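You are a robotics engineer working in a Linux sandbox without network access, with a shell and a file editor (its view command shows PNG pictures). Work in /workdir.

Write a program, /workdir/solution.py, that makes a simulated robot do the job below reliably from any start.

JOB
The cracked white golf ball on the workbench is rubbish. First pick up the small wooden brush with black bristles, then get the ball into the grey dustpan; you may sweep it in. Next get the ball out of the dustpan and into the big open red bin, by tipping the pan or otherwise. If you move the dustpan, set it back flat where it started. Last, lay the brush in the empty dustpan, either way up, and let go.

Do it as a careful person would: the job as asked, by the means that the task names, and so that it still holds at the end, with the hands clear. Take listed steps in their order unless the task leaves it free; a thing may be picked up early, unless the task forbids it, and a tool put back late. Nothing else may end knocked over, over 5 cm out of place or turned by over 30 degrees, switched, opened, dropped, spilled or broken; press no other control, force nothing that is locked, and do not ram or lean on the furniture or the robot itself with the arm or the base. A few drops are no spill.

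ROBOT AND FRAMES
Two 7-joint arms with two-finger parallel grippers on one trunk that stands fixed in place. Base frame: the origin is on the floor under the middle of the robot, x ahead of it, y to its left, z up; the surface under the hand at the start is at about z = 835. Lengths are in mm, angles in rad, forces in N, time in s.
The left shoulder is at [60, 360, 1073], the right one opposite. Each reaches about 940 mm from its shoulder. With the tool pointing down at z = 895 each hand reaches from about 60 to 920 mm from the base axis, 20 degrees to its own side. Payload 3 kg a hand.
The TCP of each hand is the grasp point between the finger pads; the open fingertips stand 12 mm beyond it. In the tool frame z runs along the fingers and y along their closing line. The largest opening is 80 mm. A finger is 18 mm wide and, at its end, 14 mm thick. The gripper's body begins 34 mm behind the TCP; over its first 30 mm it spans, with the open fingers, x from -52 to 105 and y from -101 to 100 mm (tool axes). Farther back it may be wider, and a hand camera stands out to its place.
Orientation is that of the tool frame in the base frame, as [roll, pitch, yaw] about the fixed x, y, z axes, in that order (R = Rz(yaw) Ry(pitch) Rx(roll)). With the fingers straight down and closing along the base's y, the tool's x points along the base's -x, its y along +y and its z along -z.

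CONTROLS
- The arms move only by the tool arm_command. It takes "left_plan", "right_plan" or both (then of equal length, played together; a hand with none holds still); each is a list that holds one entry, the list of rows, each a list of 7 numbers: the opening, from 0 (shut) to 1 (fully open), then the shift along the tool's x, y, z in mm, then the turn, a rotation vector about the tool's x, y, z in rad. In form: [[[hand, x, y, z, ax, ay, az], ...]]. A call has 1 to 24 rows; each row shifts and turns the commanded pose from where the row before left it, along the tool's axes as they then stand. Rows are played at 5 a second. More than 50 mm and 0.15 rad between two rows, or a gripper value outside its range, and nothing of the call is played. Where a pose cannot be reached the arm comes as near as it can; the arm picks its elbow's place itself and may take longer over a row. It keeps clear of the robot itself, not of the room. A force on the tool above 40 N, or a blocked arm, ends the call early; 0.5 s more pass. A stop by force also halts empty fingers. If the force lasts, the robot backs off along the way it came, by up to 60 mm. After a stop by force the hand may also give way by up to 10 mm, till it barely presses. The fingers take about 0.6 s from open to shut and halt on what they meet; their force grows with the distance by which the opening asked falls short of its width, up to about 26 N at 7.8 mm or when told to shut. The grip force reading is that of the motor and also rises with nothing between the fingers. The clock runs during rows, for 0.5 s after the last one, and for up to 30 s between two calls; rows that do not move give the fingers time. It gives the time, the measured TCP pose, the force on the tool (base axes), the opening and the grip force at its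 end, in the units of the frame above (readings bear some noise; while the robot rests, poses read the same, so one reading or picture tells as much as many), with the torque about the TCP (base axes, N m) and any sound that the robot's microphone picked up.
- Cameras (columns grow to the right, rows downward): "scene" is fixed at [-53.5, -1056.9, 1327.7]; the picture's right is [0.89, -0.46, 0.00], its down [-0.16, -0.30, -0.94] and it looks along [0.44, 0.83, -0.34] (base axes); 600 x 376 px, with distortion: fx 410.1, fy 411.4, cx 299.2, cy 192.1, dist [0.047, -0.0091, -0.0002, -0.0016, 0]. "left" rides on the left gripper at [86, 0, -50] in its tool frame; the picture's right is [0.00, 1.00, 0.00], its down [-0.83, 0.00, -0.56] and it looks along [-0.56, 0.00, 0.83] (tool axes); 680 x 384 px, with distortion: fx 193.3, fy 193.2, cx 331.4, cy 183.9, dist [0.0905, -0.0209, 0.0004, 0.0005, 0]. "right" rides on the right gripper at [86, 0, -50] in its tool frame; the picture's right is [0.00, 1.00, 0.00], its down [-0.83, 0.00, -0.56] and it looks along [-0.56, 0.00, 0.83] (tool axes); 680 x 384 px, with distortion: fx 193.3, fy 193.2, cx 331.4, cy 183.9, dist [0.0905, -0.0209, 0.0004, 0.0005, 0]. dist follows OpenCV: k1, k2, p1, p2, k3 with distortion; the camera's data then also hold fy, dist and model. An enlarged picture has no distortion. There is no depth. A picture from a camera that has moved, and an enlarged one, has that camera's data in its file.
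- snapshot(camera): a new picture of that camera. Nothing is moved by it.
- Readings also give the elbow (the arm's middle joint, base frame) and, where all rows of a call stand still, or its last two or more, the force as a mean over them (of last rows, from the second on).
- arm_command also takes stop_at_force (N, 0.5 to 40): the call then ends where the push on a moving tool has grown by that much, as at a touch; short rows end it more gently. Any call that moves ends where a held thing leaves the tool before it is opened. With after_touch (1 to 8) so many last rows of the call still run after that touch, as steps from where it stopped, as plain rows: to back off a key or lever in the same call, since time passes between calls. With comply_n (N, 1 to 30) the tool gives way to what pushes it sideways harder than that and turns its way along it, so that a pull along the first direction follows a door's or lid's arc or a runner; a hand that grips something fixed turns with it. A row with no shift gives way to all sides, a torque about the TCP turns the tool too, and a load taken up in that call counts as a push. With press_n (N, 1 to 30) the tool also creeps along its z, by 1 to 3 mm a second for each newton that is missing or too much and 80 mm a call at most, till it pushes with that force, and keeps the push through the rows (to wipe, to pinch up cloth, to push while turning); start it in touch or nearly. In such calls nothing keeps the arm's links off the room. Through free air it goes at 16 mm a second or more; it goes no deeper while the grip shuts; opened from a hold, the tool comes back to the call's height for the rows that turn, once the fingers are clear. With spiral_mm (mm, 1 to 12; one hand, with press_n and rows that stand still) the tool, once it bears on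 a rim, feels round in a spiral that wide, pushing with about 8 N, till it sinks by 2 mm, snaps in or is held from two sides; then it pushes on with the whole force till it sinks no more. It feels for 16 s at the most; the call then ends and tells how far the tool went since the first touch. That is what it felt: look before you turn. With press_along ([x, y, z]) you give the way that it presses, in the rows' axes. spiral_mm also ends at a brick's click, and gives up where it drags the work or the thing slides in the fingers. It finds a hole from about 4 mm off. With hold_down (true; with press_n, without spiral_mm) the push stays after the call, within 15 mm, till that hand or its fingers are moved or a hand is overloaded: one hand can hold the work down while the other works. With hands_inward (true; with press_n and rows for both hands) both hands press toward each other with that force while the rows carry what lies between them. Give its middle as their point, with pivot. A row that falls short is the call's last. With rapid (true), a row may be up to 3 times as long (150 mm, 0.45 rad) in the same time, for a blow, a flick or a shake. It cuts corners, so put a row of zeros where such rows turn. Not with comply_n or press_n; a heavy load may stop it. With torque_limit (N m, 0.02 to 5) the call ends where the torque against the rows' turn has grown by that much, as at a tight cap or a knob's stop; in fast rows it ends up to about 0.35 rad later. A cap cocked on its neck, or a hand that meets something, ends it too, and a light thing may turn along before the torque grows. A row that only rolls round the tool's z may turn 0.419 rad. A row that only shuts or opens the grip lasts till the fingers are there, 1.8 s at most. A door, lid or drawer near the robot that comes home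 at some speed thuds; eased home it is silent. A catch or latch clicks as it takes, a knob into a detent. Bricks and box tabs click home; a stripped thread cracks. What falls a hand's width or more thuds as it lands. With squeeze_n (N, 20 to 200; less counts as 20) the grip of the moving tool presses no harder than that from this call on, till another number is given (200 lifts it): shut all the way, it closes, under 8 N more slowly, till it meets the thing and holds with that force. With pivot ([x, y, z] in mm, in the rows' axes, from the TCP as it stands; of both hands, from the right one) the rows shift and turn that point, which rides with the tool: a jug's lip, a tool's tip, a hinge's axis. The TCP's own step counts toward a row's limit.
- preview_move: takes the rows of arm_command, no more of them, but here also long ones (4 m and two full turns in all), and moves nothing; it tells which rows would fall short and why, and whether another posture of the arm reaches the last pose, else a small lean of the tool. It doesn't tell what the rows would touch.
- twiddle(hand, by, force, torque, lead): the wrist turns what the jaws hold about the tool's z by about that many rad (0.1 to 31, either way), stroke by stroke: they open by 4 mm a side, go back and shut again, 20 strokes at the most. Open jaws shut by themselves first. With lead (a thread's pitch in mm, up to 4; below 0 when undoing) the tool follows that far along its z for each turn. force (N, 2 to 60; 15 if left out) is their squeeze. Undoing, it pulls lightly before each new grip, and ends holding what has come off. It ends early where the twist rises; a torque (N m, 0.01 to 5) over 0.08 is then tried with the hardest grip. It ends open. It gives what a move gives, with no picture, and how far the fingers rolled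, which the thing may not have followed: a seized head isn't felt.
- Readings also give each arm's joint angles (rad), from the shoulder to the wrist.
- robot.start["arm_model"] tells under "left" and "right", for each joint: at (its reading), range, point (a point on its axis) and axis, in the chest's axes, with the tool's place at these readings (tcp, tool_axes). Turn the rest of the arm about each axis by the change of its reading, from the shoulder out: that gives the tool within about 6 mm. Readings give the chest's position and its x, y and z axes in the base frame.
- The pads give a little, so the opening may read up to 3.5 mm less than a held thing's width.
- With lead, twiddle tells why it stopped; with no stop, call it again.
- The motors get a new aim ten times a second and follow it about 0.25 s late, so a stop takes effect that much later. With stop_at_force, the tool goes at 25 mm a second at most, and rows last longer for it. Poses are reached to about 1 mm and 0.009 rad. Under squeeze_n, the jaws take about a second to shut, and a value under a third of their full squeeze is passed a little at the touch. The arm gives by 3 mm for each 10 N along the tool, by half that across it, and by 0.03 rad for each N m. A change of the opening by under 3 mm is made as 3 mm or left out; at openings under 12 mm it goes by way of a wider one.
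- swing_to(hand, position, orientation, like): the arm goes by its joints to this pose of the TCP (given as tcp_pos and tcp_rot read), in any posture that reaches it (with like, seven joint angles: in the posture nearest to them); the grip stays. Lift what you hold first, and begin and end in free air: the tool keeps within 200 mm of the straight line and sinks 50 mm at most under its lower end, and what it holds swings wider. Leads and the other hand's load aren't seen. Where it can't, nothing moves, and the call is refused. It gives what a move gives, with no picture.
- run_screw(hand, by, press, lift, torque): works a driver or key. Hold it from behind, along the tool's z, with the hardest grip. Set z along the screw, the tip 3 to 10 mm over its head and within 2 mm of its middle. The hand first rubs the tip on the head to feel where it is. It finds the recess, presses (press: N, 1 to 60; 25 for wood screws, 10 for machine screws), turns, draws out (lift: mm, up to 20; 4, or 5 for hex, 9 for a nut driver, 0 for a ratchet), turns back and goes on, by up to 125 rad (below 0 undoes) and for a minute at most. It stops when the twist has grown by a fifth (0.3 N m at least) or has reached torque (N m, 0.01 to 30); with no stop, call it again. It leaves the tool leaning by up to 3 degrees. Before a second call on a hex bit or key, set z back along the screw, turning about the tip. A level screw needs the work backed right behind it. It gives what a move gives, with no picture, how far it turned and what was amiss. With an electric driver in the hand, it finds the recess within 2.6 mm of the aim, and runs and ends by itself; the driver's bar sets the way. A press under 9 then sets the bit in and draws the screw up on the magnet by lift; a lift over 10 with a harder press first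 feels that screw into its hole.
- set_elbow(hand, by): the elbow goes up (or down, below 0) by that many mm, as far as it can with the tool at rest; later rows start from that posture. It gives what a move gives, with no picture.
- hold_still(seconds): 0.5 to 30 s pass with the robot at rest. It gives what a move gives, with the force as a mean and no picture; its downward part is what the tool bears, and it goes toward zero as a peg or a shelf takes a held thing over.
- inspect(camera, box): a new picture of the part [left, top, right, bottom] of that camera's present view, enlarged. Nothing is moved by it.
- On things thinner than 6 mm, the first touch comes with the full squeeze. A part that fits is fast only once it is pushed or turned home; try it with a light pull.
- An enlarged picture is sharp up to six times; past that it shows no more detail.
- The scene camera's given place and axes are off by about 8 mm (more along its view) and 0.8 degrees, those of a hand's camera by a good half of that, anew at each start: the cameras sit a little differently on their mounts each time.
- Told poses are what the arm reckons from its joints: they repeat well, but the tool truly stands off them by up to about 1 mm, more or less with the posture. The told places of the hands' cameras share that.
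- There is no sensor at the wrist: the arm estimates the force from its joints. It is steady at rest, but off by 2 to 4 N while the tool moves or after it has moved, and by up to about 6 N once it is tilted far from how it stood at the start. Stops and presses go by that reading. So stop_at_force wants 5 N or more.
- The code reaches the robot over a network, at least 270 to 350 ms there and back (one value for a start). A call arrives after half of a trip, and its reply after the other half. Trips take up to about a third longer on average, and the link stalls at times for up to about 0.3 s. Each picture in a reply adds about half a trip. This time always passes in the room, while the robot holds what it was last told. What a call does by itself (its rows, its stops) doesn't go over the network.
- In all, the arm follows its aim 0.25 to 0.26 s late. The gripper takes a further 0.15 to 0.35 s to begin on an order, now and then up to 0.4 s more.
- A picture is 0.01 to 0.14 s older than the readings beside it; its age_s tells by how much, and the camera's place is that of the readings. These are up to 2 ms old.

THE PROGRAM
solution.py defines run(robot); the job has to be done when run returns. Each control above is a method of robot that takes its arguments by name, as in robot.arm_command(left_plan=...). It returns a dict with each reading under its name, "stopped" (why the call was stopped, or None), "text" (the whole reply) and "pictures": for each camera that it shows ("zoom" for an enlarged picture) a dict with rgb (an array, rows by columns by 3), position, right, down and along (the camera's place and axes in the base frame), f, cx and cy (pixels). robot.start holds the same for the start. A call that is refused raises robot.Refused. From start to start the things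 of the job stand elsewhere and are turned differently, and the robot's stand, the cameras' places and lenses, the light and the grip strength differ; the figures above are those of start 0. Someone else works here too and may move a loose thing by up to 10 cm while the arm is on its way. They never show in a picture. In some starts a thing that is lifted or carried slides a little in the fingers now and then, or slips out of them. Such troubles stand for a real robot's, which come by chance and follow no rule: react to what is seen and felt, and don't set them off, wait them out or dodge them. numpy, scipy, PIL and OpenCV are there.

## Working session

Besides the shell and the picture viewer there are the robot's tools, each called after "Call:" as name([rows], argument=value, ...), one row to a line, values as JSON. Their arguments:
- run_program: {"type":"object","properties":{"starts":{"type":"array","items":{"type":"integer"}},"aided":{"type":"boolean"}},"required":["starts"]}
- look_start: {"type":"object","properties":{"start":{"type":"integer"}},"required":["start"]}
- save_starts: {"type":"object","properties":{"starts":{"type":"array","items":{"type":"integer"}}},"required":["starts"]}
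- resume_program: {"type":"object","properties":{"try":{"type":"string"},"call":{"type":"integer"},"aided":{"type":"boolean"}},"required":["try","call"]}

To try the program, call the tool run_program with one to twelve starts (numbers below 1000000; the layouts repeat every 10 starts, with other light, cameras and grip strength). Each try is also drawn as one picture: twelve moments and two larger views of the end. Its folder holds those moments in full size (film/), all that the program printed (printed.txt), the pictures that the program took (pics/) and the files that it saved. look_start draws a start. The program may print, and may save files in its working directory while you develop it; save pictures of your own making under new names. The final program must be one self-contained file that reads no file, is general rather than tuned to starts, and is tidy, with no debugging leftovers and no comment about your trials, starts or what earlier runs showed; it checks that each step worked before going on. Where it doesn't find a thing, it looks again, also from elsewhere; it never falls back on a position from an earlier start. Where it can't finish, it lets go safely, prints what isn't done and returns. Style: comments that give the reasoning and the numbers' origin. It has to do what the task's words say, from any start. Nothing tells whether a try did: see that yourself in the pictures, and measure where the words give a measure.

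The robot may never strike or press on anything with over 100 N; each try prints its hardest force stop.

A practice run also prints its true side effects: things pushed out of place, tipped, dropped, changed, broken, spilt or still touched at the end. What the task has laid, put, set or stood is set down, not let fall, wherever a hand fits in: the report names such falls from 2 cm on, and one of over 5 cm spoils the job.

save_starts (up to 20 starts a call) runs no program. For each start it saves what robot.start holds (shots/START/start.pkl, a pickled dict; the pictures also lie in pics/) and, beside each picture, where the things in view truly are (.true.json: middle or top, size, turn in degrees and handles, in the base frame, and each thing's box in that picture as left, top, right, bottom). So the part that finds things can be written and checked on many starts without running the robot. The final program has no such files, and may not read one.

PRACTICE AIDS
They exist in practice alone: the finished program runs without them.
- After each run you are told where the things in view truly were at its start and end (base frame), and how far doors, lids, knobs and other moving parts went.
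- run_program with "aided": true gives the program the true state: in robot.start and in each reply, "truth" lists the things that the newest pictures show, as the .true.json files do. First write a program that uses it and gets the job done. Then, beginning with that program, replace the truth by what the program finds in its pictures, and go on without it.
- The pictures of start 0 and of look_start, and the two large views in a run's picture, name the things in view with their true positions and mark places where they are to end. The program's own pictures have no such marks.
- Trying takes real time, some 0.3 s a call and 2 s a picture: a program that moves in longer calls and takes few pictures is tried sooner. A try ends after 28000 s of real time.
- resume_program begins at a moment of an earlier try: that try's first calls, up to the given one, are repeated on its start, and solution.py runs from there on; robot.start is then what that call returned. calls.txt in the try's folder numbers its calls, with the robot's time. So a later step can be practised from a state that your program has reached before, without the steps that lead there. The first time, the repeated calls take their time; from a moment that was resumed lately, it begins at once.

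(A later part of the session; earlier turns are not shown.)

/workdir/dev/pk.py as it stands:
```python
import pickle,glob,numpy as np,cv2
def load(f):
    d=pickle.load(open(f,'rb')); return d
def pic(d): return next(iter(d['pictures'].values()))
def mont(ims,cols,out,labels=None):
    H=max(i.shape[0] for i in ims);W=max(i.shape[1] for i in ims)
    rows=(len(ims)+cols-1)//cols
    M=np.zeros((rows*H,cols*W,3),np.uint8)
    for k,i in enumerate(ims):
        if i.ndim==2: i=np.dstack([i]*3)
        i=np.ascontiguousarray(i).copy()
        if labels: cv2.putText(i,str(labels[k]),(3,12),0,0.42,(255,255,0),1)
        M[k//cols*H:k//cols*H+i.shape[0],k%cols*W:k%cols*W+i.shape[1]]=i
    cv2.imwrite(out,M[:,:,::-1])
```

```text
   see brushdown {'brush': ([474.0, -145.0, 858.0], -86, 0), 'ball': ([536.0, 407.0, 862.0], -106, 0), 'pan': ([488.0, -135.0], -176), 'bin': ([510.0, 401.0, 913.0], 0, 0)}
grip right 1 80.0 0.1 [0.3, -1.0, 0.5] None t 128.2
right -> [ 473.1 -135.7 1020. ] err [ 0.3 -0.2  0.7] [ 0.002  0.    -0.   ] None [0.5, -1.0, -0.6] 80.0 0.1 [0.389, -0.169, 0.106, 2.4, 0.023, 0.911, -1.161] t 129.9 []
   see brushfree {'brush': ([474.0, -145.0, 858.0], -86, 0), 'ball': ([536.0, 407.0, 862.0], -106, 0), 'pan': ([488.0, -135.0], -176), 'bin': ([510.0, 401.0, 913.0], 0, 0)}

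start 6: the program ran to its end; ended at 130 s after 80 calls; force stops 0; side effects: none; picture: runs/005_start6/film.png
truly, at the start (base frame, mm): shoe brush middle [459.0, -519.0, 854.0], turned -53.0 degrees; cracked golf ball middle [480.0, 117.0, 856.0], turned -127.0 degrees; dustpan top [524.0, -171.0, 840.0], turned -36.0 degrees; red bin middle [425.0, 384.0, 913.0], turned -4.0 degrees; dustpan middle [493.0, -149.0, 867.0], turned -36.0 degrees
truly, at the end (base frame, mm): shoe brush middle [496.0, -380.0, 854.0], turned -26.0 degrees; cracked golf ball middle [452.0, 388.0, 862.0], turned -131.0 degrees; dustpan top [524.0, -170.0, 840.0], turned -36.0 degrees; red bin middle [425.0, 384.0, 913.0], turned -4.0 degrees; dustpan middle [494.0, -147.0, 867.0], turned -36.0 degrees; rubber stamp middle [770.0, -235.0, 873.0], turned -85.0 degrees; wax pad middle [785.0, -140.0, 848.0], turned -90.0 degrees; leather wax tin middle [785.0, -40.0, 844.0], turned -90.0 degrees; sponge middle [625.0, 120.0, 851.0]; ink pad middle [790.0, -390.0, 843.0], turned -90.0 degrees; index card middle [845.0, -253.0, 836.0], turned -87.0 degrees; used golf ball middle [643.0, 354.0, 860.0], turned -90.0 degrees; wax tin lid middle [890.0, -55.0, 839.0], turned -104.0 degrees; used golf ball middle [690.0, 320.0, 860.0], turned -20.0 degrees; used-ball tray middle [665.0, 300.0, 849.0], turned -90.0 degrees; bench scale middle [710.0, -550.0, 844.0], turned -90.0 degrees
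truly, parts that move: tester lever turns from 0 (shut) to 88 (open) degrees: -0 at the start, -0 to -0 on the way, -0 at the end; ball washer lid turns from 0 (shut) to 105 (open) degrees: -0 at the start, -0 to -0 on the way, -0 at the end; ball washer crank turns from 0 (shut) to 360 (open) degrees: -0 at the start, -0 to -0 on the way, -0 at the end; bench scale tare button slides from 0 (shut) to 2 (open) mm: -0 at the start, -0 to -0 on the way, -0 at the end; right bench door turns from 0 (shut) to 100 (open) degrees: 0 at the start, 0 to 0 on the way, 0 at the end; top left drawer slides from 0 (shut) to 400 (open) mm: 0 at the start, 0 to 0 on the way, 0 at the end; second left drawer slides from 0 (shut) to 400 (open) mm: 0 at the start, 0 to 0 on the way, 0 at the end
 [0.265, -0.028, -0.34, 2.752, -0.03, 0.415, -0.12] t 106.8 []
   see binin {'brush': ([441.0, -548.0, 929.0], -52, 0), 'ball': ([452.0, 388.0, 862.0], -131, 1), 'pan': ([524.0, -171.0], -36), 'bin': ([425.0, 384.0, 913.0], -4, 0)}
grip left 0.75 60.0 0.1 [-0.1, 0.1, -0.5] None t 108.7
   see binfree {'brush': ([441.0, -548.0, 929.0], -52, 0), 'ball': ([452.0, 388.0, 862.0], -131, 1), 'pan': ([524.0, -171.0], -36), 'bin': ([425.0, 384.0, 913.0], -4, 0)}
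left -> [ 451.4  388.2 1040. ] err [-1.  -0.5 -0.5] [ 0.004  0.004 -0.002] None [0.9, 0.0, -1.2] 60.0 0.1 [0.202, -0.459, -0.264, 2.609, -0.145, 0.979, -0.026] t 112.5 []
   see binball {'brush': ([441.0, -548.0, 929.0], -52, 0), 'ball': ([452.0, 388.0, 862.0], -131, 1), 'pan': ([524.0, -171.0], -36), 'bin': ([425.0, 384.0, 913.0], -4, 0)}
left -> [ 450.  330. 1200.] err [0.5 0.4 0. ] [ 0.004  0.005 -0.001] None [1.4, -0.4, -1.3] 60.0 0.0 [0.25, -0.337, -0.154, 2.049, -0.023, 1.717, 0.112] t 114.9 []
   see binball {'brush': ([441.0, -548.0, 929.0], -52, 0), 'ball': ([452.0, 388.0, 862.0], -131, 1), 'pan': ([524.0, -171.0], -36), 'bin': ([425.0, 384.0, 913.0], -4, 0)}
right -> [ 535.9 -180.2  940. ] err [-2.810e+01 -1.259e+02  1.000e-01] [-0.005 -0.004 -0.614] stopped in row 14 (right hand): the held thing left the tool; the commanded pose is now the measured one [0.3, -0.7, 0.8] 8.4 0.0 [0.072, -0.077, 0.049, 2.541, -0.002, 0.679, -0.206] t 118.9 []
   see brushpan {'brush': ([496.0, -380.0, 854.0], -26, 0), 'ball': ([452.0, 388.0, 862.0], -131, 1), 'pan': ([525.0, -169.0], -36), 'bin': ([425.0, 384.0, 913.0], -4, 0)}
right -> [ 535.9 -180.2  882. ] err [ 0.   0.2 -0.2] [0.004 0.002 0.002] None [1.2, -1.4, -1.6] 0.0 31.4 [0.183, 0.202, 0.173, 2.368, -0.058, 0.576, -0.543] t 122.3 []
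right -> [ 535.9 -180.2  858. ] err [-0.2  0.3  0.1] [ 0.002 -0.     0.002] None [2.3, -1.9, -0.4] 0.0 31.2 [0.19, 0.258, 0.164, 2.368, -0.08, 0.522, -0.525] t 125.5 []
   see brushdown {'brush': ([496.0, -380.0, 854.0], -26, 0), 'ball': ([452.0, 388.0, 862.0], -131, 1), 'pan': ([525.0, -169.0], -36), 'bin': ([425.0, 384.0, 913.0], -4, 0)}
grip right 1 79.8 0.2 [1.6, -0.1, -1.2] None t 127.9
right -> [ 535.9 -180.2 1020. ] err [-0.1 -0.7 -0.4] [ 0.002  0.002 -0.005] None [2.6, -0.5, -0.3] 79.8 0.2 [0.175, -0.058, 0.185, 2.278, 0.016, 0.92, -0.59] t 129.8 []
   see brushfree {'brush': ([496.0, -380.0, 854.0], -26, 0), 'ball': ([452.0, 388.0, 862.0], -131, 1), 'pan': ([525.0, -169.0], -36), 'bin': ([425.0, 384.0, 913.0], -4, 0)}

start 7: the program ran to its end; ended at 131 s after 81 calls; force stops 0; side effects: none; picture: runs/005_start7/film.png
truly, at the start (base frame, mm): shoe brush middle [474.0, -348.0, 854.0], turned 120.0 degrees; cracked golf ball middle [460.0, 160.0, 856.0], turned -150.0 degrees; dustpan top [500.0, -130.0, 840.0], turned 0.0 degrees; red bin middle [460.0, 451.0, 913.0], turned 0.0 degrees; used golf ball middle [643.0, 404.0, 860.0], turned -90.0 degrees; dustpan middle [462.0, -130.0, 867.0], turned 0.0 degrees; used golf ball middle [690.0, 370.0, 860.0], turned -20.0 degrees
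truly, at the end (base frame, mm): shoe brush middle [452.0, -519.0, 854.0], turned 132.0 degrees; cracked golf ball middle [486.0, 457.0, 862.0], turned -150.0 degrees; dustpan top [500.0, -130.0, 840.0], turned 0.0 degrees; red bin middle [460.0, 451.0, 913.0], turned 0.0 degrees; dustpan middle [462.0, -130.0, 867.0], turned 0.0 degrees; rubber stamp middle [770.0, -185.0, 873.0], turned -85.0 degrees; wax pad middle [785.0, -90.0, 848.0], turned -90.0 degrees; leather wax tin middle [785.0, 10.0, 844.0], turned -90.0 degrees; sponge middle [625.0, 170.0, 851.0]; ink pad middle [790.0, -340.0, 843.0], turned -90.0 degrees; index card middle [845.0, -203.0, 836.0], turned -87.0 degrees; used golf ball middle [643.0, 404.0, 860.0], turned -90.0 degrees; used-ball tray middle [665.0, 350.0, 849.0], turned -90.0 degrees; used golf ball middle [690.0, 370.0, 860.0], turned -20.0 degrees; wax tin lid middle [890.0, -5.0, 839.0], turned -104.0 degrees
truly, parts that move: tester lever turns from 0 (shut) to 88 (open) degrees: -0 at the start, -0 to -0 on the way, -0 at the end; ball washer lid turns from 0 (shut) to 105 (open) degrees: -0 at the start, -0 to -0 on the way, -0 at the end; ball washer crank turns from 0 (shut) to 360 (open) degrees: -0 at the start, -0 to -0 on the way, -0 at the end; bench scale tare button slides from 0 (shut) to 2 (open) mm: -0 at the start, -0 to -0 on the way, -0 at the end; dryer dial turns from 0 (shut) to 180 (open) degrees: 0 at the start, 0 to 0 on the way, 0 at the end
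0), 'ball': ([486.0, 457.0, 862.0], -150, 1), 'pan': ([500.0, -130.0], 0), 'bin': ([460.0, 451.0, 913.0], 0, 0)}
grip left 0.75 60.5 0.1 [0.1, 1.6, -0.1] None t 107.2
   see binfree {'brush': ([451.0, -559.0, 931.0], 120, 0), 'ball': ([486.0, 457.0, 862.0], -150, 1), 'pan': ([500.0, -130.0], 0), 'bin': ([460.0, 451.0, 913.0], 0, 0)}
left -> [ 486.  457. 1040.] err [-0.6  0.3  0. ] [-0.008 -0.002 -0.   ] None [-0.4, 1.9, -1.1] 60.5 0.0 [-0.117, -0.298, -0.106, 2.477, -0.03, 0.963, -0.202] t 111.0 []
   see binball {'brush': ([451.0, -559.0, 931.0], 120, 0), 'ball': ([486.0, 457.0, 862.0], -150, 1), 'pan': ([500.0, -130.0], 0), 'bin': ([460.0, 451.0, 913.0], 0, 0)}
left -> [ 450.  330. 1200.] err [-1.7  0.4  0.2] [0.005 0.009 0.002] None [-0.9, 2.9, -1.7] 60.5 0.0 [-0.014, -0.34, 0.068, 2.058, 0.031, 1.716, 0.047] t 113.5 []
   see binball {'brush': ([451.0, -559.0, 931.0], 120, 0), 'ball': ([486.0, 457.0, 862.0], -150, 1), 'pan': ([500.0, -130.0], 0), 'bin': ([460.0, 451.0, 913.0], 0, 0)}
right -> [ 515. -130.  940.] err [ -53.7 -358.6    0.6] [-0.011  0.003 -2.191] stopped in row 4 (right hand): the held thing left the tool; the commanded pose is now the measured one [1.4, -1.3, 2.7] 0.0 16.7 [-0.141, -0.166, -0.173, 2.639, -0.054, 0.66, 0.353] t 115.8 []
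   see brushpan {'brush': ([452.0, -519.0, 854.0], 132, 0), 'ball': ([486.0, 457.0, 862.0], -150, 1), 'pan': ([500.0, -130.0], 0), 'bin': ([460.0, 451.0, 913.0], 0, 0)}
right -> [ 515. -130.  882.] err [ -2.  -14.4   2.1] [ 0.006 -0.007 -0.085] None [1.2, -0.6, 0.7] 0.0 16.3 [0.283, 0.182, 0.157, 2.388, -0.059, 0.583, -0.998] t 121.9 []
right -> [ 515. -130.  882.] err [ 0.9 -0.4  0.6] [-0.006  0.002 -0.003] None [1.5, -0.3, 2.2] 0.0 16.7 [0.288, 0.202, 0.175, 2.368, -0.065, 0.571, -1.054] t 122.9 []
right -> [ 515. -130.  858.] err [-0.3  0.1 -0.3] [-0.006  0.003 -0.005] None [0.3, -1.8, 1.9] 0.0 16.8 [0.293, 0.26, 0.168, 2.372, -0.087, 0.51, -1.035] t 126.3 []
   see brushdown {'brush': ([452.0, -519.0, 854.0], 132, 0), 'ball': ([486.0, 457.0, 862.0], -150, 1), 'pan': ([500.0, -130.0], 0), 'bin': ([460.0, 451.0, 913.0], 0, 0)}
grip right 1 79.7 0.0 [0.4, -1.8, 1.7] None t 128.5
right -> [ 515. -130. 1020.] err [0.1 0.2 0.5] [0.006 0.003 0.004] None [2.4, -1.1, 2.5] 79.7 0.1 [0.269, -0.052, 0.195, 2.267, 0.019, 0.929, -1.121] t 130.3 []
   see brushfree {'brush': ([452.0, -519.0, 854.0], 132, 0), 'ball': ([486.0, 457.0, 862.0], -150, 1), 'pan': ([500.0, -130.0], 0), 'bin': ([460.0, 451.0, 913.0], 0, 0)}

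start 8: the program ran to its end; ended at 123 s after 80 calls; force stops 0; side effects: none; picture: runs/005_start8/film.png
truly, at the start (base frame, mm): shoe brush middle [472.0, -576.0, 854.0], turned 158.0 degrees; cracked golf ball middle [515.0, 34.0, 856.0], turned 109.0 degrees; dustpan top [550.0, -130.0, 840.0], turned 0.0 degrees; red bin middle [463.0, 496.0, 913.0], turned 13.0 degrees; tester lever middle [944.0, 130.0, 1089.0], turned to -0.0 degrees (shut 0.0, open 88.0); sponge middle [675.0, 170.0, 851.0]; used golf ball middle [740.0, 370.0, 860.0], turned -20.0 degrees; used golf ball middle [693.0, 404.0, 860.0], turned -90.0 degrees; used-ball tray middle [715.0, 350.0, 849.0], turned -90.0 degrees; dustpan middle [512.0, -130.0, 867.0], turned 0.0 degrees
truly, at the end (base frame, mm): shoe brush middle [566.0, -130.0, 858.0], turned -90.0 degrees; cracked golf ball middle [515.0, 34.0, 856.0], turned 109.0 degrees; dustpan top [550.0, -130.0, 840.0], turned 0.0 degrees; red bin middle [463.0, 496.0, 913.0], turned 13.0 degrees; dustpan middle [512.0, -130.0, 867.0], turned 0.0 degrees; rubber stamp middle [820.0, -185.0, 873.0], turned -85.0 degrees; wax pad middle [835.0, -90.0, 848.0], turned -90.0 degrees; leather wax tin middle [835.0, 10.0, 844.0], turned -90.0 degrees; sponge middle [675.0, 170.0, 851.0]; ink pad middle [840.0, -340.0, 843.0], turned -90.0 degrees; index card middle [895.0, -203.0, 836.0], turned -87.0 degrees; used golf ball middle [693.0, 404.0, 860.0], turned -90.0 degrees; wax tin lid middle [940.0, -5.0, 839.0], turned -104.0 degrees; used-ball tray middle [715.0, 350.0, 849.0], turned -90.0 degrees; used golf ball middle [740.0, 370.0, 860.0], turned -20.0 degrees
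truly, parts that move: tester lever turns from 0 (shut) to 88 (open) degrees: -0 at the start, -0 to -0 on the way, -0 at the end; ball washer lid turns from 0 (shut) to 105 (open) degrees: -0 at the start, -0 to -0 on the way, -0 at the end; bench scale tare button slides from 0 (shut) to 2 (open) mm: -0 at the start, -0 to -0 on the way, -0 at the end; dryer dial turns from 0 (shut) to 180 (open) degrees: 0 at the start, 0 to 0 on the way, 0 at the end; top left drawer slides from 0 (shut) to 400 (open) mm: 0 at the start, 0 to 0 on the way, 0 at the end; ball washer crank turns from 0 (shut) to 360 (open) degrees: -0 at the start, -0 to -0 on the way, -0 at the end; second left drawer slides from 0 (shut) to 400 (open) mm: 0 at the start, 0 to 0 on the way, 0 at the end
.082, 0.141, -0.239, 2.562, 0.079, 0.442, -0.161] t 99.6 []
   see binin {'brush': ([451.0, -561.0, 930.0], 158, 0), 'ball': ([515.0, 34.0, 856.0], 109, 0), 'pan': ([550.0, -130.0], 0), 'bin': ([463.0, 496.0, 913.0], 13, 0)}
grip left 0.75 59.8 0.0 [-0.5, 1.7, -0.6] None t 101.6
   see binfree {'brush': ([451.0, -561.0, 930.0], 158, 0), 'ball': ([515.0, 34.0, 856.0], 109, 0), 'pan': ([550.0, -130.0], 0), 'bin': ([463.0, 496.0, 913.0], 13, 0)}
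left -> [ 487.   507.7 1040. ] err [-0.4 -0.5  0. ] [-0.001  0.     0.002] None [-1.6, 0.9, -1.0] 59.8 0.1 [-0.091, -0.258, -0.234, 2.433, -0.073, 0.962, -0.047] t 105.5 []
   see binball {'brush': ([451.0, -561.0, 930.0], 158, 0), 'ball': ([515.0, 34.0, 856.0], 109, 0), 'pan': ([550.0, -130.0], 0), 'bin': ([463.0, 496.0, 913.0], 13, 0)}
left -> [ 450.  330. 1200.] err [ 0.2 -0.7 -0.4] [0.005 0.002 0.002] None [4.1, -0.3, -1.7] 59.8 0.0 [0.08, -0.33, -0.009, 2.049, 0.014, 1.719, 0.073] t 108.4 []
   see binball {'brush': ([451.0, -561.0, 930.0], 158, 0), 'ball': ([515.0, 34.0, 856.0], 109, 0), 'pan': ([550.0, -130.0], 0), 'bin': ([463.0, 496.0, 913.0], 13, 0)}
right -> [ 565. -130.  940.] err [-1.   0.7 -0.2] [-0.001  0.     0.004] None [-0.7, -2.1, 0.1] 45.9 29.7 [0.25, 0.197, 0.182, 2.185, -0.051, 0.764, -1.108] t 114.2 []
   see brushpan {'brush': ([565.0, -130.0, 929.0], -90, 0), 'ball': ([515.0, 34.0, 856.0], 109, 0), 'pan': ([550.0, -130.0], 0), 'bin': ([463.0, 496.0, 913.0], 13, 0)}
right -> [ 565. -130.  882.] err [ 0.8 -0.8 -0.5] [-0.001 -0.    -0.   ] None [0.0, -1.8, 2.2] 45.9 30.3 [0.255, 0.311, 0.169, 2.203, -0.086, 0.634, -1.086] t 116.3 []
right -> [ 565. -130.  858.] err [ 0.3 -0.3 10.4] [-0.006 -0.002 -0.001] stopped in row 10 (right hand): the force on the tool changed by as much as was asked; the commanded pose now lies on the row's line, as far along as the tool got [-0.3, -1.3, 1.5] 45.9 29.4 [0.26, 0.337, 0.162, 2.208, -0.101, 0.6, -1.072] t 119.1 []
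   see brushdown {'brush': ([566.0, -130.0, 858.0], -90, 0), 'ball': ([515.0, 34.0, 856.0], 109, 0), 'pan': ([550.0, -130.0], 0), 'bin': ([463.0, 496.0, 913.0], 13, 0)}
grip right 1 80.0 0.0 [-0.4, -1.2, 1.7] None t 120.9
right -> [ 565. -130. 1020.] err [ 0.  -0.2  0.3] [ 0.004  0.    -0.002] None [-1.4, -2.0, 0.9] 80.0 0.0 [0.23, 0.079, 0.199, 2.11, -0.017, 0.96, -1.129] t 122.5 []
   see brushfree {'brush': ([566.0, -130.0, 858.0], -90, 0), 'ball': ([515.0, 34.0, 856.0], 109, 0), 'pan': ([550.0, -130.0], 0), 'bin': ([463.0, 496.0, 913.0], 13, 0)}

start 9: the program ran to its end; ended at 128 s after 80 calls; force stops 0; side effects: none; picture: runs/005_start9/film.png
truly, at the start (base frame, mm): shoe brush middle [443.0, -586.0, 854.0], turned 22.0 degrees; cracked golf ball middle [384.0, 106.0, 856.0], turned 72.0 degrees; dustpan top [497.0, -120.0, 840.0], turned 81.0 degrees; red bin middle [496.0, 426.0, 913.0], turned -11.0 degrees; tester lever middle [944.0, 130.0, 1089.0], turned to -0.0 degrees (shut 0.0, open 88.0); bench scale tare button middle [674.0, -555.0, 854.0], slid to -0.0 (shut 0.0, open 2.0); dustpan middle [491.0, -157.0, 867.0], turned 81.0 degrees; bench scale middle [760.0, -500.0, 844.0], turned -90.0 degrees; sponge middle [675.0, 170.0, 851.0]
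truly, at the end (base frame, mm): shoe brush middle [441.0, -586.0, 854.0], turned 22.0 degrees; cracked golf ball middle [523.0, 427.0, 862.0], turned 62.0 degrees; dustpan top [497.0, -120.0, 840.0], turned 81.0 degrees; red bin middle [496.0, 426.0, 913.0], turned -11.0 degrees; dustpan middle [491.0, -157.0, 867.0], turned 81.0 degrees; rubber stamp middle [820.0, -185.0, 873.0], turned -85.0 degrees; sponge middle [675.0, 170.0, 851.0]; wax pad middle [835.0, -90.0, 848.0], turned -90.0 degrees; leather wax tin middle [835.0, 10.0, 844.0], turned -90.0 degrees; used golf ball middle [693.0, 404.0, 860.0], turned -90.0 degrees; ink pad middle [840.0, -340.0, 843.0], turned -90.0 degrees; used-ball tray middle [715.0, 350.0, 849.0], turned -90.0 degrees; index card middle [895.0, -203.0, 836.0], turned -87.0 degrees; used golf ball middle [740.0, 370.0, 860.0], turned -20.0 degrees
truly, parts that move: tester lever turns from 0 (shut) to 88 (open) degrees: -0 at the start, -0 to -0 on the way, -0 at the end; bench scale tare button slides from 0 (shut) to 2 (open) mm: -0 at the start, -0 to -0 on the way, -0 at the end; ball washer lid turns from 0 (shut) to 105 (open) degrees: -0 at the start, -0 to -0 on the way, -0 at the end; top right drawer slides from 0 (shut) to 400 (open) mm: 0 at the start, 0 to 0 on the way, 0 at the end; dryer dial turns from 0 (shut) to 180 (open) degrees: 0 at the start, 0 to 0 on the way, 0 at the end; second right drawer slides from 0 (shut) to 400 (open) mm: 0 at the start, 0 to 0 on the way, 0 at the end; left bench door turns from 0 (shut) to 100 (open) degrees: 0 at the start, 0 to 0 on the way, 0 at the end; top left drawer slides from 0 (shut) to 400 (open) mm: 0 at the start, 0 to 0 on the way, 0 at the end
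 on the tool changed by as much as was asked; the commanded pose now lies on the row's line, as far along as the tool got [1.6, -1.3, 1.5] 41.6 19.2 [-0.003, 0.152, -0.134, 2.51, 0.049, 0.48, -0.368] t 103.2 []
   see binin {'brush': ([441.0, -586.0, 854.0], 22, 0), 'ball': ([523.0, 427.0, 862.0], 62, 0), 'pan': ([497.0, -120.0], 81), 'bin': ([496.0, 426.0, 913.0], -11, 0)}
grip left 0.75 60.4 0.0 [1.5, -1.2, 1.7] None t 105.1
   see binfree {'brush': ([441.0, -586.0, 854.0], 22, 0), 'ball': ([523.0, 427.0, 862.0], 62, 0), 'pan': ([497.0, -120.0], 81), 'bin': ([496.0, 426.0, 913.0], -11, 0)}
left -> [ 522.7  426.9 1040. ] err [0.1 0.6 0.1] [-0.002  0.002  0.001] None [-0.6, -1.5, -1.9] 60.4 0.0 [-0.007, -0.204, -0.134, 2.382, -0.031, 0.96, -0.311] t 108.9 []
   see binball {'brush': ([441.0, -586.0, 854.0], 22, 0), 'ball': ([523.0, 427.0, 862.0], 62, 0), 'pan': ([497.0, -120.0], 81), 'bin': ([496.0, 426.0, 913.0], -11, 0)}
left -> [ 450.  330. 1200.] err [1.2 0.2 0.1] [ 0.007  0.004 -0.003] None [1.3, -0.5, -1.0] 60.4 0.2 [0.049, -0.328, 0.016, 2.046, 0.017, 1.719, 0.061] t 111.5 []
   see binball {'brush': ([441.0, -586.0, 854.0], 22, 0), 'ball': ([523.0, 427.0, 862.0], 62, 0), 'pan': ([497.0, -120.0], 81), 'bin': ([496.0, 426.0, 913.0], -11, 0)}
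right -> [ 499.3 -105.2  940. ] err [-0.6  0.5  0.1] [-0.007 -0.    -0.001] None [1.6, -3.1, 0.2] 0.0 16.0 [0.257, 0.077, 0.271, 2.349, -0.038, 0.723, 0.712] t 117.4 []
   see brushpan {'brush': ([441.0, -586.0, 854.0], 22, 0), 'ball': ([523.0, 427.0, 862.0], 62, 0), 'pan': ([497.0, -119.0], 81), 'bin': ([496.0, 426.0, 913.0], -11, 0)}
right -> [ 499.3 -105.2  882. ] err [-0.  -0.7  0.6] [0.002 0.002 0.001] None [0.6, -2.0, -1.1] 0.0 16.7 [0.264, 0.201, 0.253, 2.375, -0.091, 0.572, 0.745] t 119.6 []
right -> [ 499.3 -105.2  858. ] err [ 0.6  1.5 -0.3] [0.002 0.002 0.   ] None [2.2, -2.1, 0.3] 0.0 16.4 [0.276, 0.264, 0.239, 2.37, -0.122, 0.517, 0.771] t 123.0 []
   see brushdown {'brush': ([441.0, -586.0, 854.0], 22, 0), 'ball': ([523.0, 427.0, 862.0], 62, 0), 'pan': ([497.0, -119.0], 81), 'bin': ([496.0, 426.0, 913.0], -11, 0)}
grip right 1 80.0 0.1 [2.3, -2.1, 0.4] None t 125.2
right -> [ 499.3 -105.2 1020. ] err [ 0.5 -0.7  0.1] [-0.001 -0.005  0.001] None [0.4, -2.7, -1.8] 80.0 0.1 [0.251, -0.058, 0.271, 2.274, 0.024, 0.929, 0.661] t 127.0 []
   see brushfree {'brush': ([441.0, -586.0, 854.0], 22, 0), 'ball': ([523.0, 427.0, 862.0], 62, 0), 'pan': ([497.0, -119.0], 81), 'bin': ([496.0, 426.0, 913.0], -11, 0)}

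start 10: the program ran to its end; ended at 131 s after 80 calls; force stops 0; side effects: none; picture: runs/005_start10/film.png
truly, at the start (base frame, mm): shoe brush middle [365.0, -611.0, 854.0], turned -61.0 degrees; cracked golf ball middle [558.0, 28.0, 856.0], turned -101.0 degrees; dustpan top [500.0, -180.0, 840.0], turned 0.0 degrees; red bin middle [405.0, 377.0, 913.0], turned 2.0 degrees; dustpan middle [462.0, -180.0, 867.0], turned 0.0 degrees
truly, at the end (base frame, mm): shoe brush middle [515.0, -180.0, 858.0], turned 90.0 degrees; cracked golf ball middle [431.0, 384.0, 862.0], turned -100.0 degrees; dustpan top [500.0, -180.0, 840.0], turned 0.0 degrees; red bin middle [405.0, 377.0, 913.0], turned 2.0 degrees; dustpan middle [462.0, -180.0, 867.0], turned 0.0 degrees; rubber stamp middle [770.0, -235.0, 873.0], turned -85.0 degrees; wax pad middle [785.0, -140.0, 848.0], turned -90.0 degrees; leather wax tin middle [785.0, -40.0, 844.0], turned -90.0 degrees; sponge middle [625.0, 120.0, 851.0]; ink pad middle [790.0, -390.0, 843.0], turned -90.0 degrees; index card middle [845.0, -253.0, 836.0], turned -87.0 degrees; used golf ball middle [643.0, 354.0, 860.0], turned -90.0 degrees; used golf ball middle [690.0, 320.0, 860.0], turned -20.0 degrees; used-ball tray middle [665.0, 300.0, 849.0], turned -90.0 degrees; wax tin lid middle [890.0, -55.0, 839.0], turned -104.0 degrees
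truly, parts that move: tester lever turns from 0 (shut) to 88 (open) degrees: -0 at the start, -0 to -0 on the way, -0 at the end; ball washer lid turns from 0 (shut) to 105 (open) degrees: -0 at the start, -0 to -0 on the way, -0 at the end; ball washer crank turns from 0 (shut) to 360 (open) degrees: -0 at the start, -0 to -0 on the way, -0 at the end; bench scale tare button slides from 0 (shut) to 2 (open) mm: -0 at the start, -0 to -0 on the way, -0 at the end; top right drawer slides from 0 (shut) to 400 (open) mm: 0 at the start, 0 to 0 on the way, 0 at the end; dryer dial turns from 0 (shut) to 180 (open) degrees: 0 at the start, 0 to 0 on the way, 0 at the end; second right drawer slides from 0 (shut) to 400 (open) mm: 0 at the start, 0 to 0 on the way, 0 at the end
79, -0.471, 2.817, -0.084, 0.393, 0.023] t 107.7 []
   see binin {'brush': ([451.0, -559.0, 931.0], -61, 0), 'ball': ([431.0, 384.0, 862.0], -100, 1), 'pan': ([500.0, -180.0], 0), 'bin': ([405.0, 377.0, 913.0], 2, 0)}
grip left 0.75 60.2 0.1 [2.3, -0.1, 1.2] None t 109.5
   see binfree {'brush': ([451.0, -560.0, 931.0], -61, 0), 'ball': ([431.0, 384.0, 862.0], -100, 1), 'pan': ([500.0, -180.0], 0), 'bin': ([405.0, 377.0, 913.0], 2, 0)}
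left -> [ 430.8  383.9 1040. ] err [-0.2  0.6 -0.5] [-0.002  0.004 -0.003] None [0.1, 0.2, 0.1] 60.2 0.0 [0.288, -0.543, -0.344, 2.662, -0.206, 1.004, 0.133] t 113.2 []
   see binball {'brush': ([451.0, -559.0, 931.0], -61, 0), 'ball': ([431.0, 384.0, 862.0], -100, 1), 'pan': ([500.0, -180.0], 0), 'bin': ([405.0, 377.0, 913.0], 2, 0)}
left -> [ 450.  330. 1200.] err [ 0.5 -0.3  0.1] [ 0.     0.002 -0.002] None [1.0, 1.0, -1.6] 60.2 0.1 [0.4, -0.344, -0.279, 2.046, -0.051, 1.723, 0.148] t 115.5 []
   see binball {'brush': ([451.0, -560.0, 931.0], -61, 0), 'ball': ([431.0, 384.0, 862.0], -100, 1), 'pan': ([500.0, -180.0], 0), 'bin': ([405.0, 377.0, 913.0], 2, 0)}
right -> [ 515. -180.  940.] err [ 0.3  0.  -0.7] [-0.004 -0.002 -0.002] None [-0.5, -1.6, -0.8] 46.0 39.7 [0.241, 0.026, 0.136, 2.416, -0.01, 0.696, -1.183] t 121.3 []
   see brushpan {'brush': ([515.0, -181.0, 930.0], 90, 0), 'ball': ([431.0, 384.0, 862.0], -100, 1), 'pan': ([500.0, -180.0], 0), 'bin': ([405.0, 377.0, 913.0], 2, 0)}
right -> [ 515. -180.  882.] err [-0.4 -0.6  0.3] [ 0.006  0.005 -0.003] None [-1.0, 0.1, -1.3] 46.0 39.7 [0.237, 0.154, 0.134, 2.436, -0.024, 0.557, -1.176] t 123.4 []
right -> [ 515. -180.  858.] err [-0.4  0.4  9.1] [ 0.002 -0.     0.007] stopped in row 11 (right hand): the force on the tool changed by as much as was asked; the commanded pose now lies on the row's line, as far along as the tool got [-0.6, -1.0, 0.4] 46.0 39.8 [0.243, 0.192, 0.129, 2.436, -0.049, 0.517, -1.166] t 126.4 []
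   see brushdown {'brush': ([515.0, -180.0, 858.0], 90, 0), 'ball': ([431.0, 384.0, 862.0], -100, 1), 'pan': ([500.0, -180.0], 0), 'bin': ([405.0, 377.0, 913.0], 2, 0)}
grip right 1 80.0 0.0 [-0.2, -0.8, 0.3] None t 128.3
right -> [ 515. -180. 1020.] err [-1.1 -0.9  0.1] [ 0.002  0.    -0.002] None [0.3, 0.1, -0.1] 80.0 0.1 [0.232, -0.115, 0.141, 2.342, 0.021, 0.916, -1.21] t 129.9 []
   see brushfree {'brush': ([515.0, -180.0, 858.0], 90, 0), 'ball': ([431.0, 384.0, 862.0], -100, 1), 'pan': ([500.0, -180.0], 0), 'bin': ([405.0, 377.0, 913.0], 2, 0)}

start 11: the program ran to its end; ended at 129 s after 80 calls; force stops 0; side effects: none; picture: runs/005_start11/film.png
truly, at the start (base frame, mm): shoe brush middle [336.0, -625.0, 854.0], turned -33.0 degrees; cracked golf ball middle [349.0, 47.0, 856.0], turned -67.0 degrees; dustpan top [450.0, -230.0, 840.0], turned 0.0 degrees; red bin middle [410.0, 351.0, 913.0], turned 0.0 degrees; dustpan middle [412.0, -230.0, 867.0], turned 0.0 degrees; tester lever middle [844.0, 30.0, 1089.0], turned to -0.0 degrees (shut 0.0, open 88.0); rubber stamp middle [720.0, -285.0, 873.0], turned -85.0 degrees
truly, at the end (base frame, mm): shoe brush middle [465.0, -208.0, 858.0], turned 90.0 degrees; cracked golf ball middle [437.0, 357.0, 862.0], turned -67.0 degrees; dustpan top [450.0, -230.0, 840.0], turned 0.0 degrees; red bin middle [410.0, 351.0, 913.0], turned 0.0 degrees; dustpan middle [412.0, -230.0, 867.0], turned 0.0 degrees; rubber stamp middle [720.0, -285.0, 873.0], turned -85.0 degrees; wax pad middle [735.0, -190.0, 848.0], turned -90.0 degrees; leather wax tin middle [735.0, -90.0, 844.0], turned -90.0 degrees; sponge middle [575.0, 70.0, 851.0]; used golf ball middle [593.0, 304.0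, 860.0], turned -90.0 degrees; ink pad middle [740.0, -440.0, 843.0], turned -90.0 degrees; index card middle [795.0, -303.0, 836.0], turned -87.0 degrees; used golf ball middle [640.0, 270.0, 860.0], turned -20.0 degrees; ball washer lid middle [705.0, 470.0, 923.0], turned to -0.0 degrees (shut 0.0, open 105.0); used-ball tray middle [615.0, 250.0, 849.0], turned -90.0 degrees; ball washer crank middle [710.0, 465.0, 906.0], turned to -0.0 degrees (shut 0.0, open 360.0)
truly, parts that move: tester lever turns from 0 (shut) to 88 (open) degrees: -0 at the start, -0 to -0 on the way, -0 at the end; ball washer lid turns from 0 (shut) to 105 (open) degrees: -0 at the start, -0 to -0 on the way, -0 at the end; ball washer crank turns from 0 (shut) to 360 (open) degrees: -0 at the start, -0 to -0 on the way, -0 at the end; top left drawer slides from 0 (shut) to 400 (open) mm: 0 at the start, 0 to 0 on the way, 0 at the end; bench scale tare button slides from 0 (shut) to 2 (open) mm: -0 at the start, -0 to -0 on the way, -0 at the end; top right drawer slides from 0 (shut) to 400 (open) mm: 0 at the start, 0 to 0 on the way, 0 at the end; dryer dial turns from 0 (shut) to 180 (open) degrees: 0 at the start, 0 to 0 on the way, 0 at the end; second right drawer slides from 0 (shut) to 400 (open) mm: 0 at the start, 0 to 0 on the way, 0 at the end
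2.2 [0.232, -0.061, -0.234, 2.803, -0.035, 0.398, 0.026] t 106.2 []
   see binin {'brush': ([469.0, -572.0, 930.0], -34, 0), 'ball': ([437.0, 357.0, 862.0], -67, 0), 'pan': ([450.0, -230.0], 0), 'bin': ([410.0, 351.0, 913.0], 0, 0)}
grip left 0.75 60.2 0.1 [0.4, 0.7, 1.9] None t 108.1
   see binfree {'brush': ([469.0, -572.0, 930.0], -34, 0), 'ball': ([437.0, 357.0, 862.0], -67, 0), 'pan': ([450.0, -230.0], 0), 'bin': ([410.0, 351.0, 913.0], 0, 0)}
left -> [ 436.  357. 1040.] err [ 0.1  1.3 -0.2] [-0.001  0.002  0.004] None [0.5, 0.7, 0.4] 60.2 0.1 [0.185, -0.504, -0.176, 2.651, -0.101, 0.988, 0.089] t 111.9 []
   see binball {'brush': ([469.0, -572.0, 930.0], -34, 0), 'ball': ([437.0, 357.0, 862.0], -67, 0), 'pan': ([450.0, -230.0], 0), 'bin': ([410.0, 351.0, 913.0], 0, 0)}
left -> [ 450.  330. 1200.] err [0.5 0.5 0.7] [-0.003 -0.    -0.003] None [-0.1, 0.3, 1.0] 60.2 0.1 [0.223, -0.33, -0.134, 2.044, -0.01, 1.723, 0.099] t 114.2 []
   see binball {'brush': ([469.0, -572.0, 930.0], -34, 0), 'ball': ([437.0, 357.0, 862.0], -67, 0), 'pan': ([450.0, -230.0], 0), 'bin': ([410.0, 351.0, 913.0], 0, 0)}
right -> [ 465. -230.  940.] err [-0.4  0.6  0.4] [-0.002 -0.    -0.003] None [-0.3, 0.4, -0.7] 45.9 31.2 [0.375, -0.148, -0.065, 2.623, -0.016, 0.667, -1.243] t 119.4 []
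   see brushpan {'brush': ([465.0, -208.0, 930.0], 90, 0), 'ball': ([437.0, 357.0, 862.0], -67, 0), 'pan': ([450.0, -230.0], 0), 'bin': ([410.0, 351.0, 913.0], 0, 0)}
right -> [ 465. -230.  882.] err [ 0.7 -0.6 -0.9] [-0.002  0.     0.004] None [-0.2, 0.4, 1.0] 45.9 31.8 [0.375, 0.007, -0.066, 2.648, 0.0, 0.487, -1.265] t 121.5 []
right -> [ 465. -230.  858.] err [-0.4  0.2  9.9] [-0.009  0.005  0.002] stopped in row 10 (right hand): the force on the tool changed by as much as was asked; the commanded pose now lies on the row's line, as far along as the tool got [0.5, 0.0, 0.3] 45.9 31.1 [0.375, 0.042, -0.063, 2.655, 0.012, 0.435, -1.271] t 124.4 []
   see brushdown {'brush': ([465.0, -208.0, 858.0], 90, 0), 'ball': ([437.0, 357.0, 862.0], -67, 0), 'pan': ([450.0, -230.0], 0), 'bin': ([410.0, 351.0, 913.0], 0, 0)}
grip right 1 79.9 0.0 [-0.5, 0.1, -0.1] None t 126.4
right -> [ 465. -230. 1020.] err [-0.2  0.9 -0.2] [ 0.006 -0.005  0.002] None [-0.6, 0.5, 0.4] 79.9 0.0 [0.365, -0.3, -0.049, 2.536, -0.023, 0.913, -1.243] t 128.1 []
   see brushfree {'brush': ([465.0, -208.0, 858.0], 90, 0), 'ball': ([437.0, 357.0, 862.0], -67, 0), 'pan': ([450.0, -230.0], 0), 'bin': ([410.0, 351.0, 913.0], 0, 0)}

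start 12: the program ran to its end; ended at 127 s after 80 calls; force stops 0; side effects: shoe brush was dragged, not carried; picture: runs/005_start12/film.png
truly, at the start (base frame, mm): shoe brush middle [481.0, -533.0, 854.0], turned -76.0 degrees; cracked golf ball middle [525.0, 70.0, 856.0], turned -47.0 degrees; dustpan top [500.0, -180.0, 840.0], turned 0.0 degrees; red bin middle [396.0, 373.0, 913.0], turned 0.0 degrees; tester lever middle [894.0, 80.0, 1089.0], turned to -0.0 degrees (shut 0.0, open 88.0); sponge middle [625.0, 120.0, 851.0]; used golf ball middle [690.0, 320.0, 860.0], turned -20.0 degrees; dustpan middle [462.0, -180.0, 867.0], turned 0.0 degrees; used golf ball middle [643.0, 354.0, 860.0], turned -90.0 degrees; used-ball tray middle [665.0, 300.0, 849.0], turned -90.0 degrees
truly, at the end (base frame, mm): shoe brush middle [399.0, -507.0, 854.0], turned -76.0 degrees; cracked golf ball middle [423.0, 378.0, 862.0], turned -47.0 degrees; dustpan top [500.0, -180.0, 840.0], turned 0.0 degrees; red bin middle [396.0, 373.0, 913.0], turned 0.0 degrees; dustpan middle [462.0, -180.0, 867.0], turned 0.0 degrees; rubber stamp middle [770.0, -235.0, 873.0], turned -85.0 degrees; wax pad middle [785.0, -140.0, 848.0], turned -90.0 degrees; leather wax tin middle [785.0, -40.0, 844.0], turned -90.0 degrees; sponge middle [625.0, 120.0, 851.0]; ink pad middle [790.0, -390.0, 843.0], turned -90.0 degrees; index card middle [845.0, -253.0, 836.0], turned -87.0 degrees; used golf ball middle [643.0, 354.0, 860.0], turned -90.0 degrees; used golf ball middle [690.0, 320.0, 860.0], turned -20.0 degrees; used-ball tray middle [665.0, 300.0, 849.0], turned -90.0 degrees; wax tin lid middle [890.0, -55.0, 839.0], turned -104.0 degrees
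truly, parts that move: tester lever turns from 0 (shut) to 88 (open) degrees: -0 at the start, -0 to -0 on the way, -0 at the end; ball washer lid turns from 0 (shut) to 105 (open) degrees: -0 at the start, -0 to -0 on the way, -0 at the end; ball washer crank turns from 0 (shut) to 360 (open) degrees: -0 at the start, -0 to -0 on the way, -0 at the end; bench scale tare button slides from 0 (shut) to 2 (open) mm: -0 at the start, -0 to -0 on the way, -0 at the end; top left drawer slides from 0 (shut) to 400 (open) mm: 0 at the start, 0 to 0 on the way, 0 at the end
ft hand): the force on the tool changed by as much as was asked; the commanded pose now lies on the row's line, as far along as the tool got [0.1, -0.6, 0.1] 41.0 37.7 [0.185, -0.098, -0.251, 2.847, -0.07, 0.387, -0.002] t 103.4 []
   see binin {'brush': ([399.0, -507.0, 854.0], -76, 0), 'ball': ([423.0, 378.0, 862.0], -47, 2), 'pan': ([500.0, -180.0], 0), 'bin': ([396.0, 373.0, 913.0], 0, 0)}
grip left 0.75 60.0 0.1 [0.1, -0.3, -0.2] None t 105.3
   see binfree {'brush': ([399.0, -507.0, 854.0], -76, 0), 'ball': ([423.0, 378.0, 862.0], -47, 1), 'pan': ([500.0, -180.0], 0), 'bin': ([396.0, 373.0, 913.0], 0, 0)}
left -> [ 422.  379. 1040.] err [0.3 0.2 0.2] [ 0.002 -0.001  0.001] None [-0.2, -0.9, -0.2] 60.0 0.1 [0.136, -0.552, -0.183, 2.686, -0.115, 1.004, 0.042] t 108.9 []
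   see binball {'brush': ([399.0, -507.0, 854.0], -76, 0), 'ball': ([423.0, 378.0, 862.0], -47, 1), 'pan': ([500.0, -180.0], 0), 'bin': ([396.0, 373.0, 913.0], 0, 0)}
left -> [ 450.  330. 1200.] err [-0.5 -0.6 -0.4] [ 0.005  0.003 -0.003] None [-0.2, -2.0, 0.1] 60.0 0.1 [0.197, -0.333, -0.106, 2.051, -0.01, 1.719, 0.098] t 111.2 []
   see binball {'brush': ([399.0, -507.0, 854.0], -76, 0), 'ball': ([423.0, 378.0, 862.0], -47, 1), 'pan': ([500.0, -180.0], 0), 'bin': ([396.0, 373.0, 913.0], 0, 0)}
right -> [ 515. -180.  940.] err [-0.7  0.1 -0.2] [0.002 0.002 0.002] None [1.6, -0.9, 1.5] 0.0 28.8 [0.319, 0.024, 0.058, 2.416, 0.002, 0.702, -1.197] t 116.6 []
   see brushpan {'brush': ([399.0, -507.0, 854.0], -76, 0), 'ball': ([423.0, 378.0, 862.0], -47, 1), 'pan': ([500.0, -180.0], 0), 'bin': ([396.0, 373.0, 913.0], 0, 0)}
right -> [ 515. -180.  882.] err [ 0.7 -0.9  0. ] [0.002 0.002 0.002] None [0.2, 0.5, 0.1] 0.0 27.8 [0.316, 0.155, 0.058, 2.435, -0.01, 0.553, -1.19] t 118.7 []
right -> [ 515. -180.  858.] err [-1.2  1.4  0.9] [ 0.002 -0.005 -0.   ] None [0.7, 0.7, 1.6] 0.0 28.6 [0.323, 0.209, 0.056, 2.436, -0.035, 0.499, -1.164] t 122.1 []
   see brushdown {'brush': ([399.0, -507.0, 854.0], -76, 0), 'ball': ([423.0, 378.0, 862.0], -47, 1), 'pan': ([500.0, -180.0], 0), 'bin': ([396.0, 373.0, 913.0], 0, 0)}
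grip right 1 79.9 0.0 [0.5, 1.5, 1.5] None t 124.3
right -> [ 515. -180. 1020.] err [-0.1 -0.1  0.4] [ 0.001 -0.003 -0.005] None [2.0, 0.1, -1.1] 79.9 0.1 [0.311, -0.112, 0.066, 2.337, 0.005, 0.916, -1.194] t 126.1 []
   see brushfree {'brush': ([399.0, -507.0, 854.0], -76, 0), 'ball': ([423.0, 378.0, 862.0], -47, 1), 'pan': ([500.0, -180.0], 0), 'bin': ([396.0, 373.0, 913.0], 0, 0)}
```

```bash
cd /workdir; cat > dev/ev.py <<'EOF'
import sys,re,ast,numpy as np
for s in map(int,sys.argv[1:]):
    prev=None; print('== start',s); lastmove=''
    for l in open(f'runs/005_start{s}/printed.txt'):
        if 'stopped in' in l and 'changed by as much' not in l: print('  STOP',l[:60],re.search(r'stopped in[^;]*',l).group(0),l.split(' t ')[-1].strip())
        if l.startswith(('left','right')):
            m=re.match(r'(\w+) -> (\[.*?\]) err (\[.*?\])',l); lastmove=l.split(' t ')[-1].strip(); 
            tcp=np.array(m.group(2)[1:-1].split(),float)+np.array(m.group(3)[1:-1].split(),float); hand=m.group(1)
        if l.startswith('   see'):
            tag=l.split()[1]; d=ast.literal_eval(l[l.index('{'):])
            if 'held' in tag or tag in('brushpan','brushdown','binin','balldown'):
                k='brush' if hand=='right' else 'ball'
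                off=np.array(d[k][0])-tcp-[0,0,-10 if k=='brush' else -2]
                if 3.5<np.linalg.norm(off) and (s,k,round(np.linalg.norm(off)/6)) not in globals().setdefault('seen',set()) and np.linalg.norm(off)<120:
                    seen.add((s,k,round(np.linalg.norm(off)/6))); print('  off',tag,k,off.round(),d[k],lastmove)
            elif prev and tag in ('brush','ball','brushat','ballat','ballpan') or tag[-1] in 'ABCD' and prev:
                for k in d:
                    if k in prev and np.linalg.norm(np.subtract(d[k][0],prev[k][0]))>4: print('  moved',tag,k,prev[k],d[k],lastmove)
            prev=d
EOF
python3 dev/ev.py 1 2 3 4 5 6 7 8 9 10 11 12
```

```text
== start 1
  off brushdown brush [ -0.   0. -15.] ([464.0, -230.0, 858.0], 90, 1) 122.3 []
== start 2
== start 3
== start 4
== start 5
  moved brush brush ([490.0, -387.0, 854.0], 150, 0) ([457.0, -339.0, 854.0], 150, 0) 31.0 []
  moved brushat brush ([457.0, -339.0, 854.0], 150, 0) ([452.0, -330.0, 854.0], 150, 0) 36.0 []
  off brushheld brush [-8.  4.  0.] ([449.0, -335.0, 930.0], 150, 1) 40.6 []
  off brushpan brush [ 1. -9. -0.] ([474.0, -145.0, 930.0], -86, 0) 121.2 []
== start 6
  moved brush brush ([459.0, -519.0, 854.0], -53, 0) ([397.0, -480.0, 854.0], -52, 0) 30.6 []
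  moved brushat brush ([397.0, -480.0, 854.0], -52, 0) ([384.0, -472.0, 854.0], -52, 0) 35.6 []
  off brushheld brush [-9. 12. -1.] ([388.0, -468.0, 929.0], -52, 0) 40.2 []
  off brushheld brush [-9. 12. -1.] ([441.0, -548.0, 929.0], -52, 0) 42.8 []
  STOP right -> [ 535.9 -180.2  940. ] err [-2.810e+01 -1.259e+02   stopped in row 14 (right hand): the held thing left the tool 118.9 []
  off brushpan brush [-12. -74. -76.] ([496.0, -380.0, 854.0], -26, 0) 118.9 []
== start 7
  STOP right -> [ 515. -130.  940.] err [ -53.7 -358.6    0.6] [-0. stopped in row 4 (right hand): the held thing left the tool 115.8 []
  off brushpan brush [ -9. -30. -77.] ([452.0, -519.0, 854.0], 132, 0) 115.8 []
== start 8
  off ballheld ball [ -0.  -0. -77.] ([515.0, 34.0, 856.0], 109, 0) 54.0 []
== start 9
  STOP right -> [ 443. -586.  940.] err [  0.1  -0.1 -17.2] [-0.002 stopped in row 5 (right hand): the held thing left the tool 38.9 []
  off brushheld brush [ -2.   0. -59.] ([441.0, -586.0, 854.0], 22, 0) 38.9 []
  off brushheld brush [ -9. -26. -76.] ([441.0, -586.0, 854.0], 22, 0) 40.7 []
== start 10
== start 11
  moved brush brush ([336.0, -625.0, 854.0], -33, 0) ([394.0, -629.0, 854.0], -34, 0) 30.1 []
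  moved brushat brush ([394.0, -629.0, 854.0], -34, 0) ([419.0, -630.0, 854.0], -34, 0) 35.2 []
  off brushheld brush [ 18. -12.  -0.] ([412.0, -641.0, 929.0], -33, 1) 39.7 []
== start 12
  moved brush brush ([481.0, -533.0, 854.0], -76, 0) ([423.0, -515.0, 854.0], -77, 0) 30.3 []
  moved brushat brush ([423.0, -515.0, 854.0], -77, 0) ([399.0, -507.0, 854.0], -76, 0) 35.6 []
  off brushheld brush [-24.   8. -75.] ([399.0, -507.0, 854.0], -76, 0) 40.0 []
  off brushheld brush [-51.  53. -77.] ([399.0, -507.0, 854.0], -76, 0) 41.8 []
```

```bash
cd /workdir; f(){ sed -e "s/, 'pan.*//" -e 's/the force on the tool changed.*tool got/FORCE/' -e 's/\[[-0-9., ]*\] t / t /' | cut -c1-150; }; sed -n '32,37p' runs/005_start8/printed.txt | f; echo; sed -n '21,26p' runs/005_start12/printed.txt | f; python3 -c "
import sys; sys.path.insert(0,'dev')
from pk import *
L=[(8,15),(8,16),(12,9),(12,10),(12,11),(1,32),(1,33),(6,32),(7,32),(9,11),(11,10),(11,11)]
fs=[glob.glob(f'runs/005_start{s}/k{k:02d}*')[0] for s,k in L]
mont([cv2.resize(pic(load(f))['rgb'],None,fx=.6,fy=.6,interpolation=cv2.INTER_AREA) for f in fs],4,'v/a.png',[f[9:] for f in fs])
"
```

```text
   see ball {'brush': ([451.0, -561.0, 930.0], 158, 0), 'ball': ([515.0, 34.0, 856.0], 109, 0)
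left -> [515.  34. 915.] err [ 0.2 -0.3  0.1] [-0.004  0.003  0.002] None [2.9, 1.3, -2.0] 80.0 0.0  t 48.2 []
left -> [515.  34. 858.] err [ 0.3  0.2 36.9] [ 0.001 -0.004  0.002] stopped in row 2 (left hand): FORCE [0.3, 0.9, -0.9] 80.0 0.0  t 50.3 []
   see ballat {'brush': ([451.0, -561.0, 930.0], 158, 0), 'ball': ([515.0, 34.0, 856.0], 109, 0)
grip left 0 0.0 22.8 [-0.1, 1.2, -2.1] None t 52.6
left -> [515.  34. 935.] err [ 0.1  0.4 -0.4] [ 0.003 -0.004  0.002] None [2.0, -0.9, -0.1] 0.0 23.6  t 54.0 []

right -> [ 423. -515.  925.] err [0.7 0.2 0.3] [ 0.006 -0.003 -0.005] None [0.4, 0.8, -0.2] 79.9 0.0  t 32.7 []
right -> [ 423. -515.  864.] err [ 0.3 -0.1 21.4] [ 0.004  0.002 -0.   ] stopped in row 2 (right hand): FORCE [0.8, -0.5, 1.9] 79.9 0.0  t 35.6 []
   see brushat {'brush': ([399.0, -507.0, 854.0], -76, 0), 'ball': ([525.0, 70.0, 856.0], -47, 0)
grip right 0 0.0 28.4 [0.8, -0.5, 1.3] None t 38.4
right -> [ 423. -515.  940.] err [-0.1 -0.1 -1. ] [ 0.002  0.002 -0.   ] None [0.2, 0.0, -0.4] 0.0 28.2  t 40.0 []
   see brushheld {'brush': ([399.0, -507.0, 854.0], -76, 0), 'ball': ([525.0, 70.0, 856.0], -47, 0)
```

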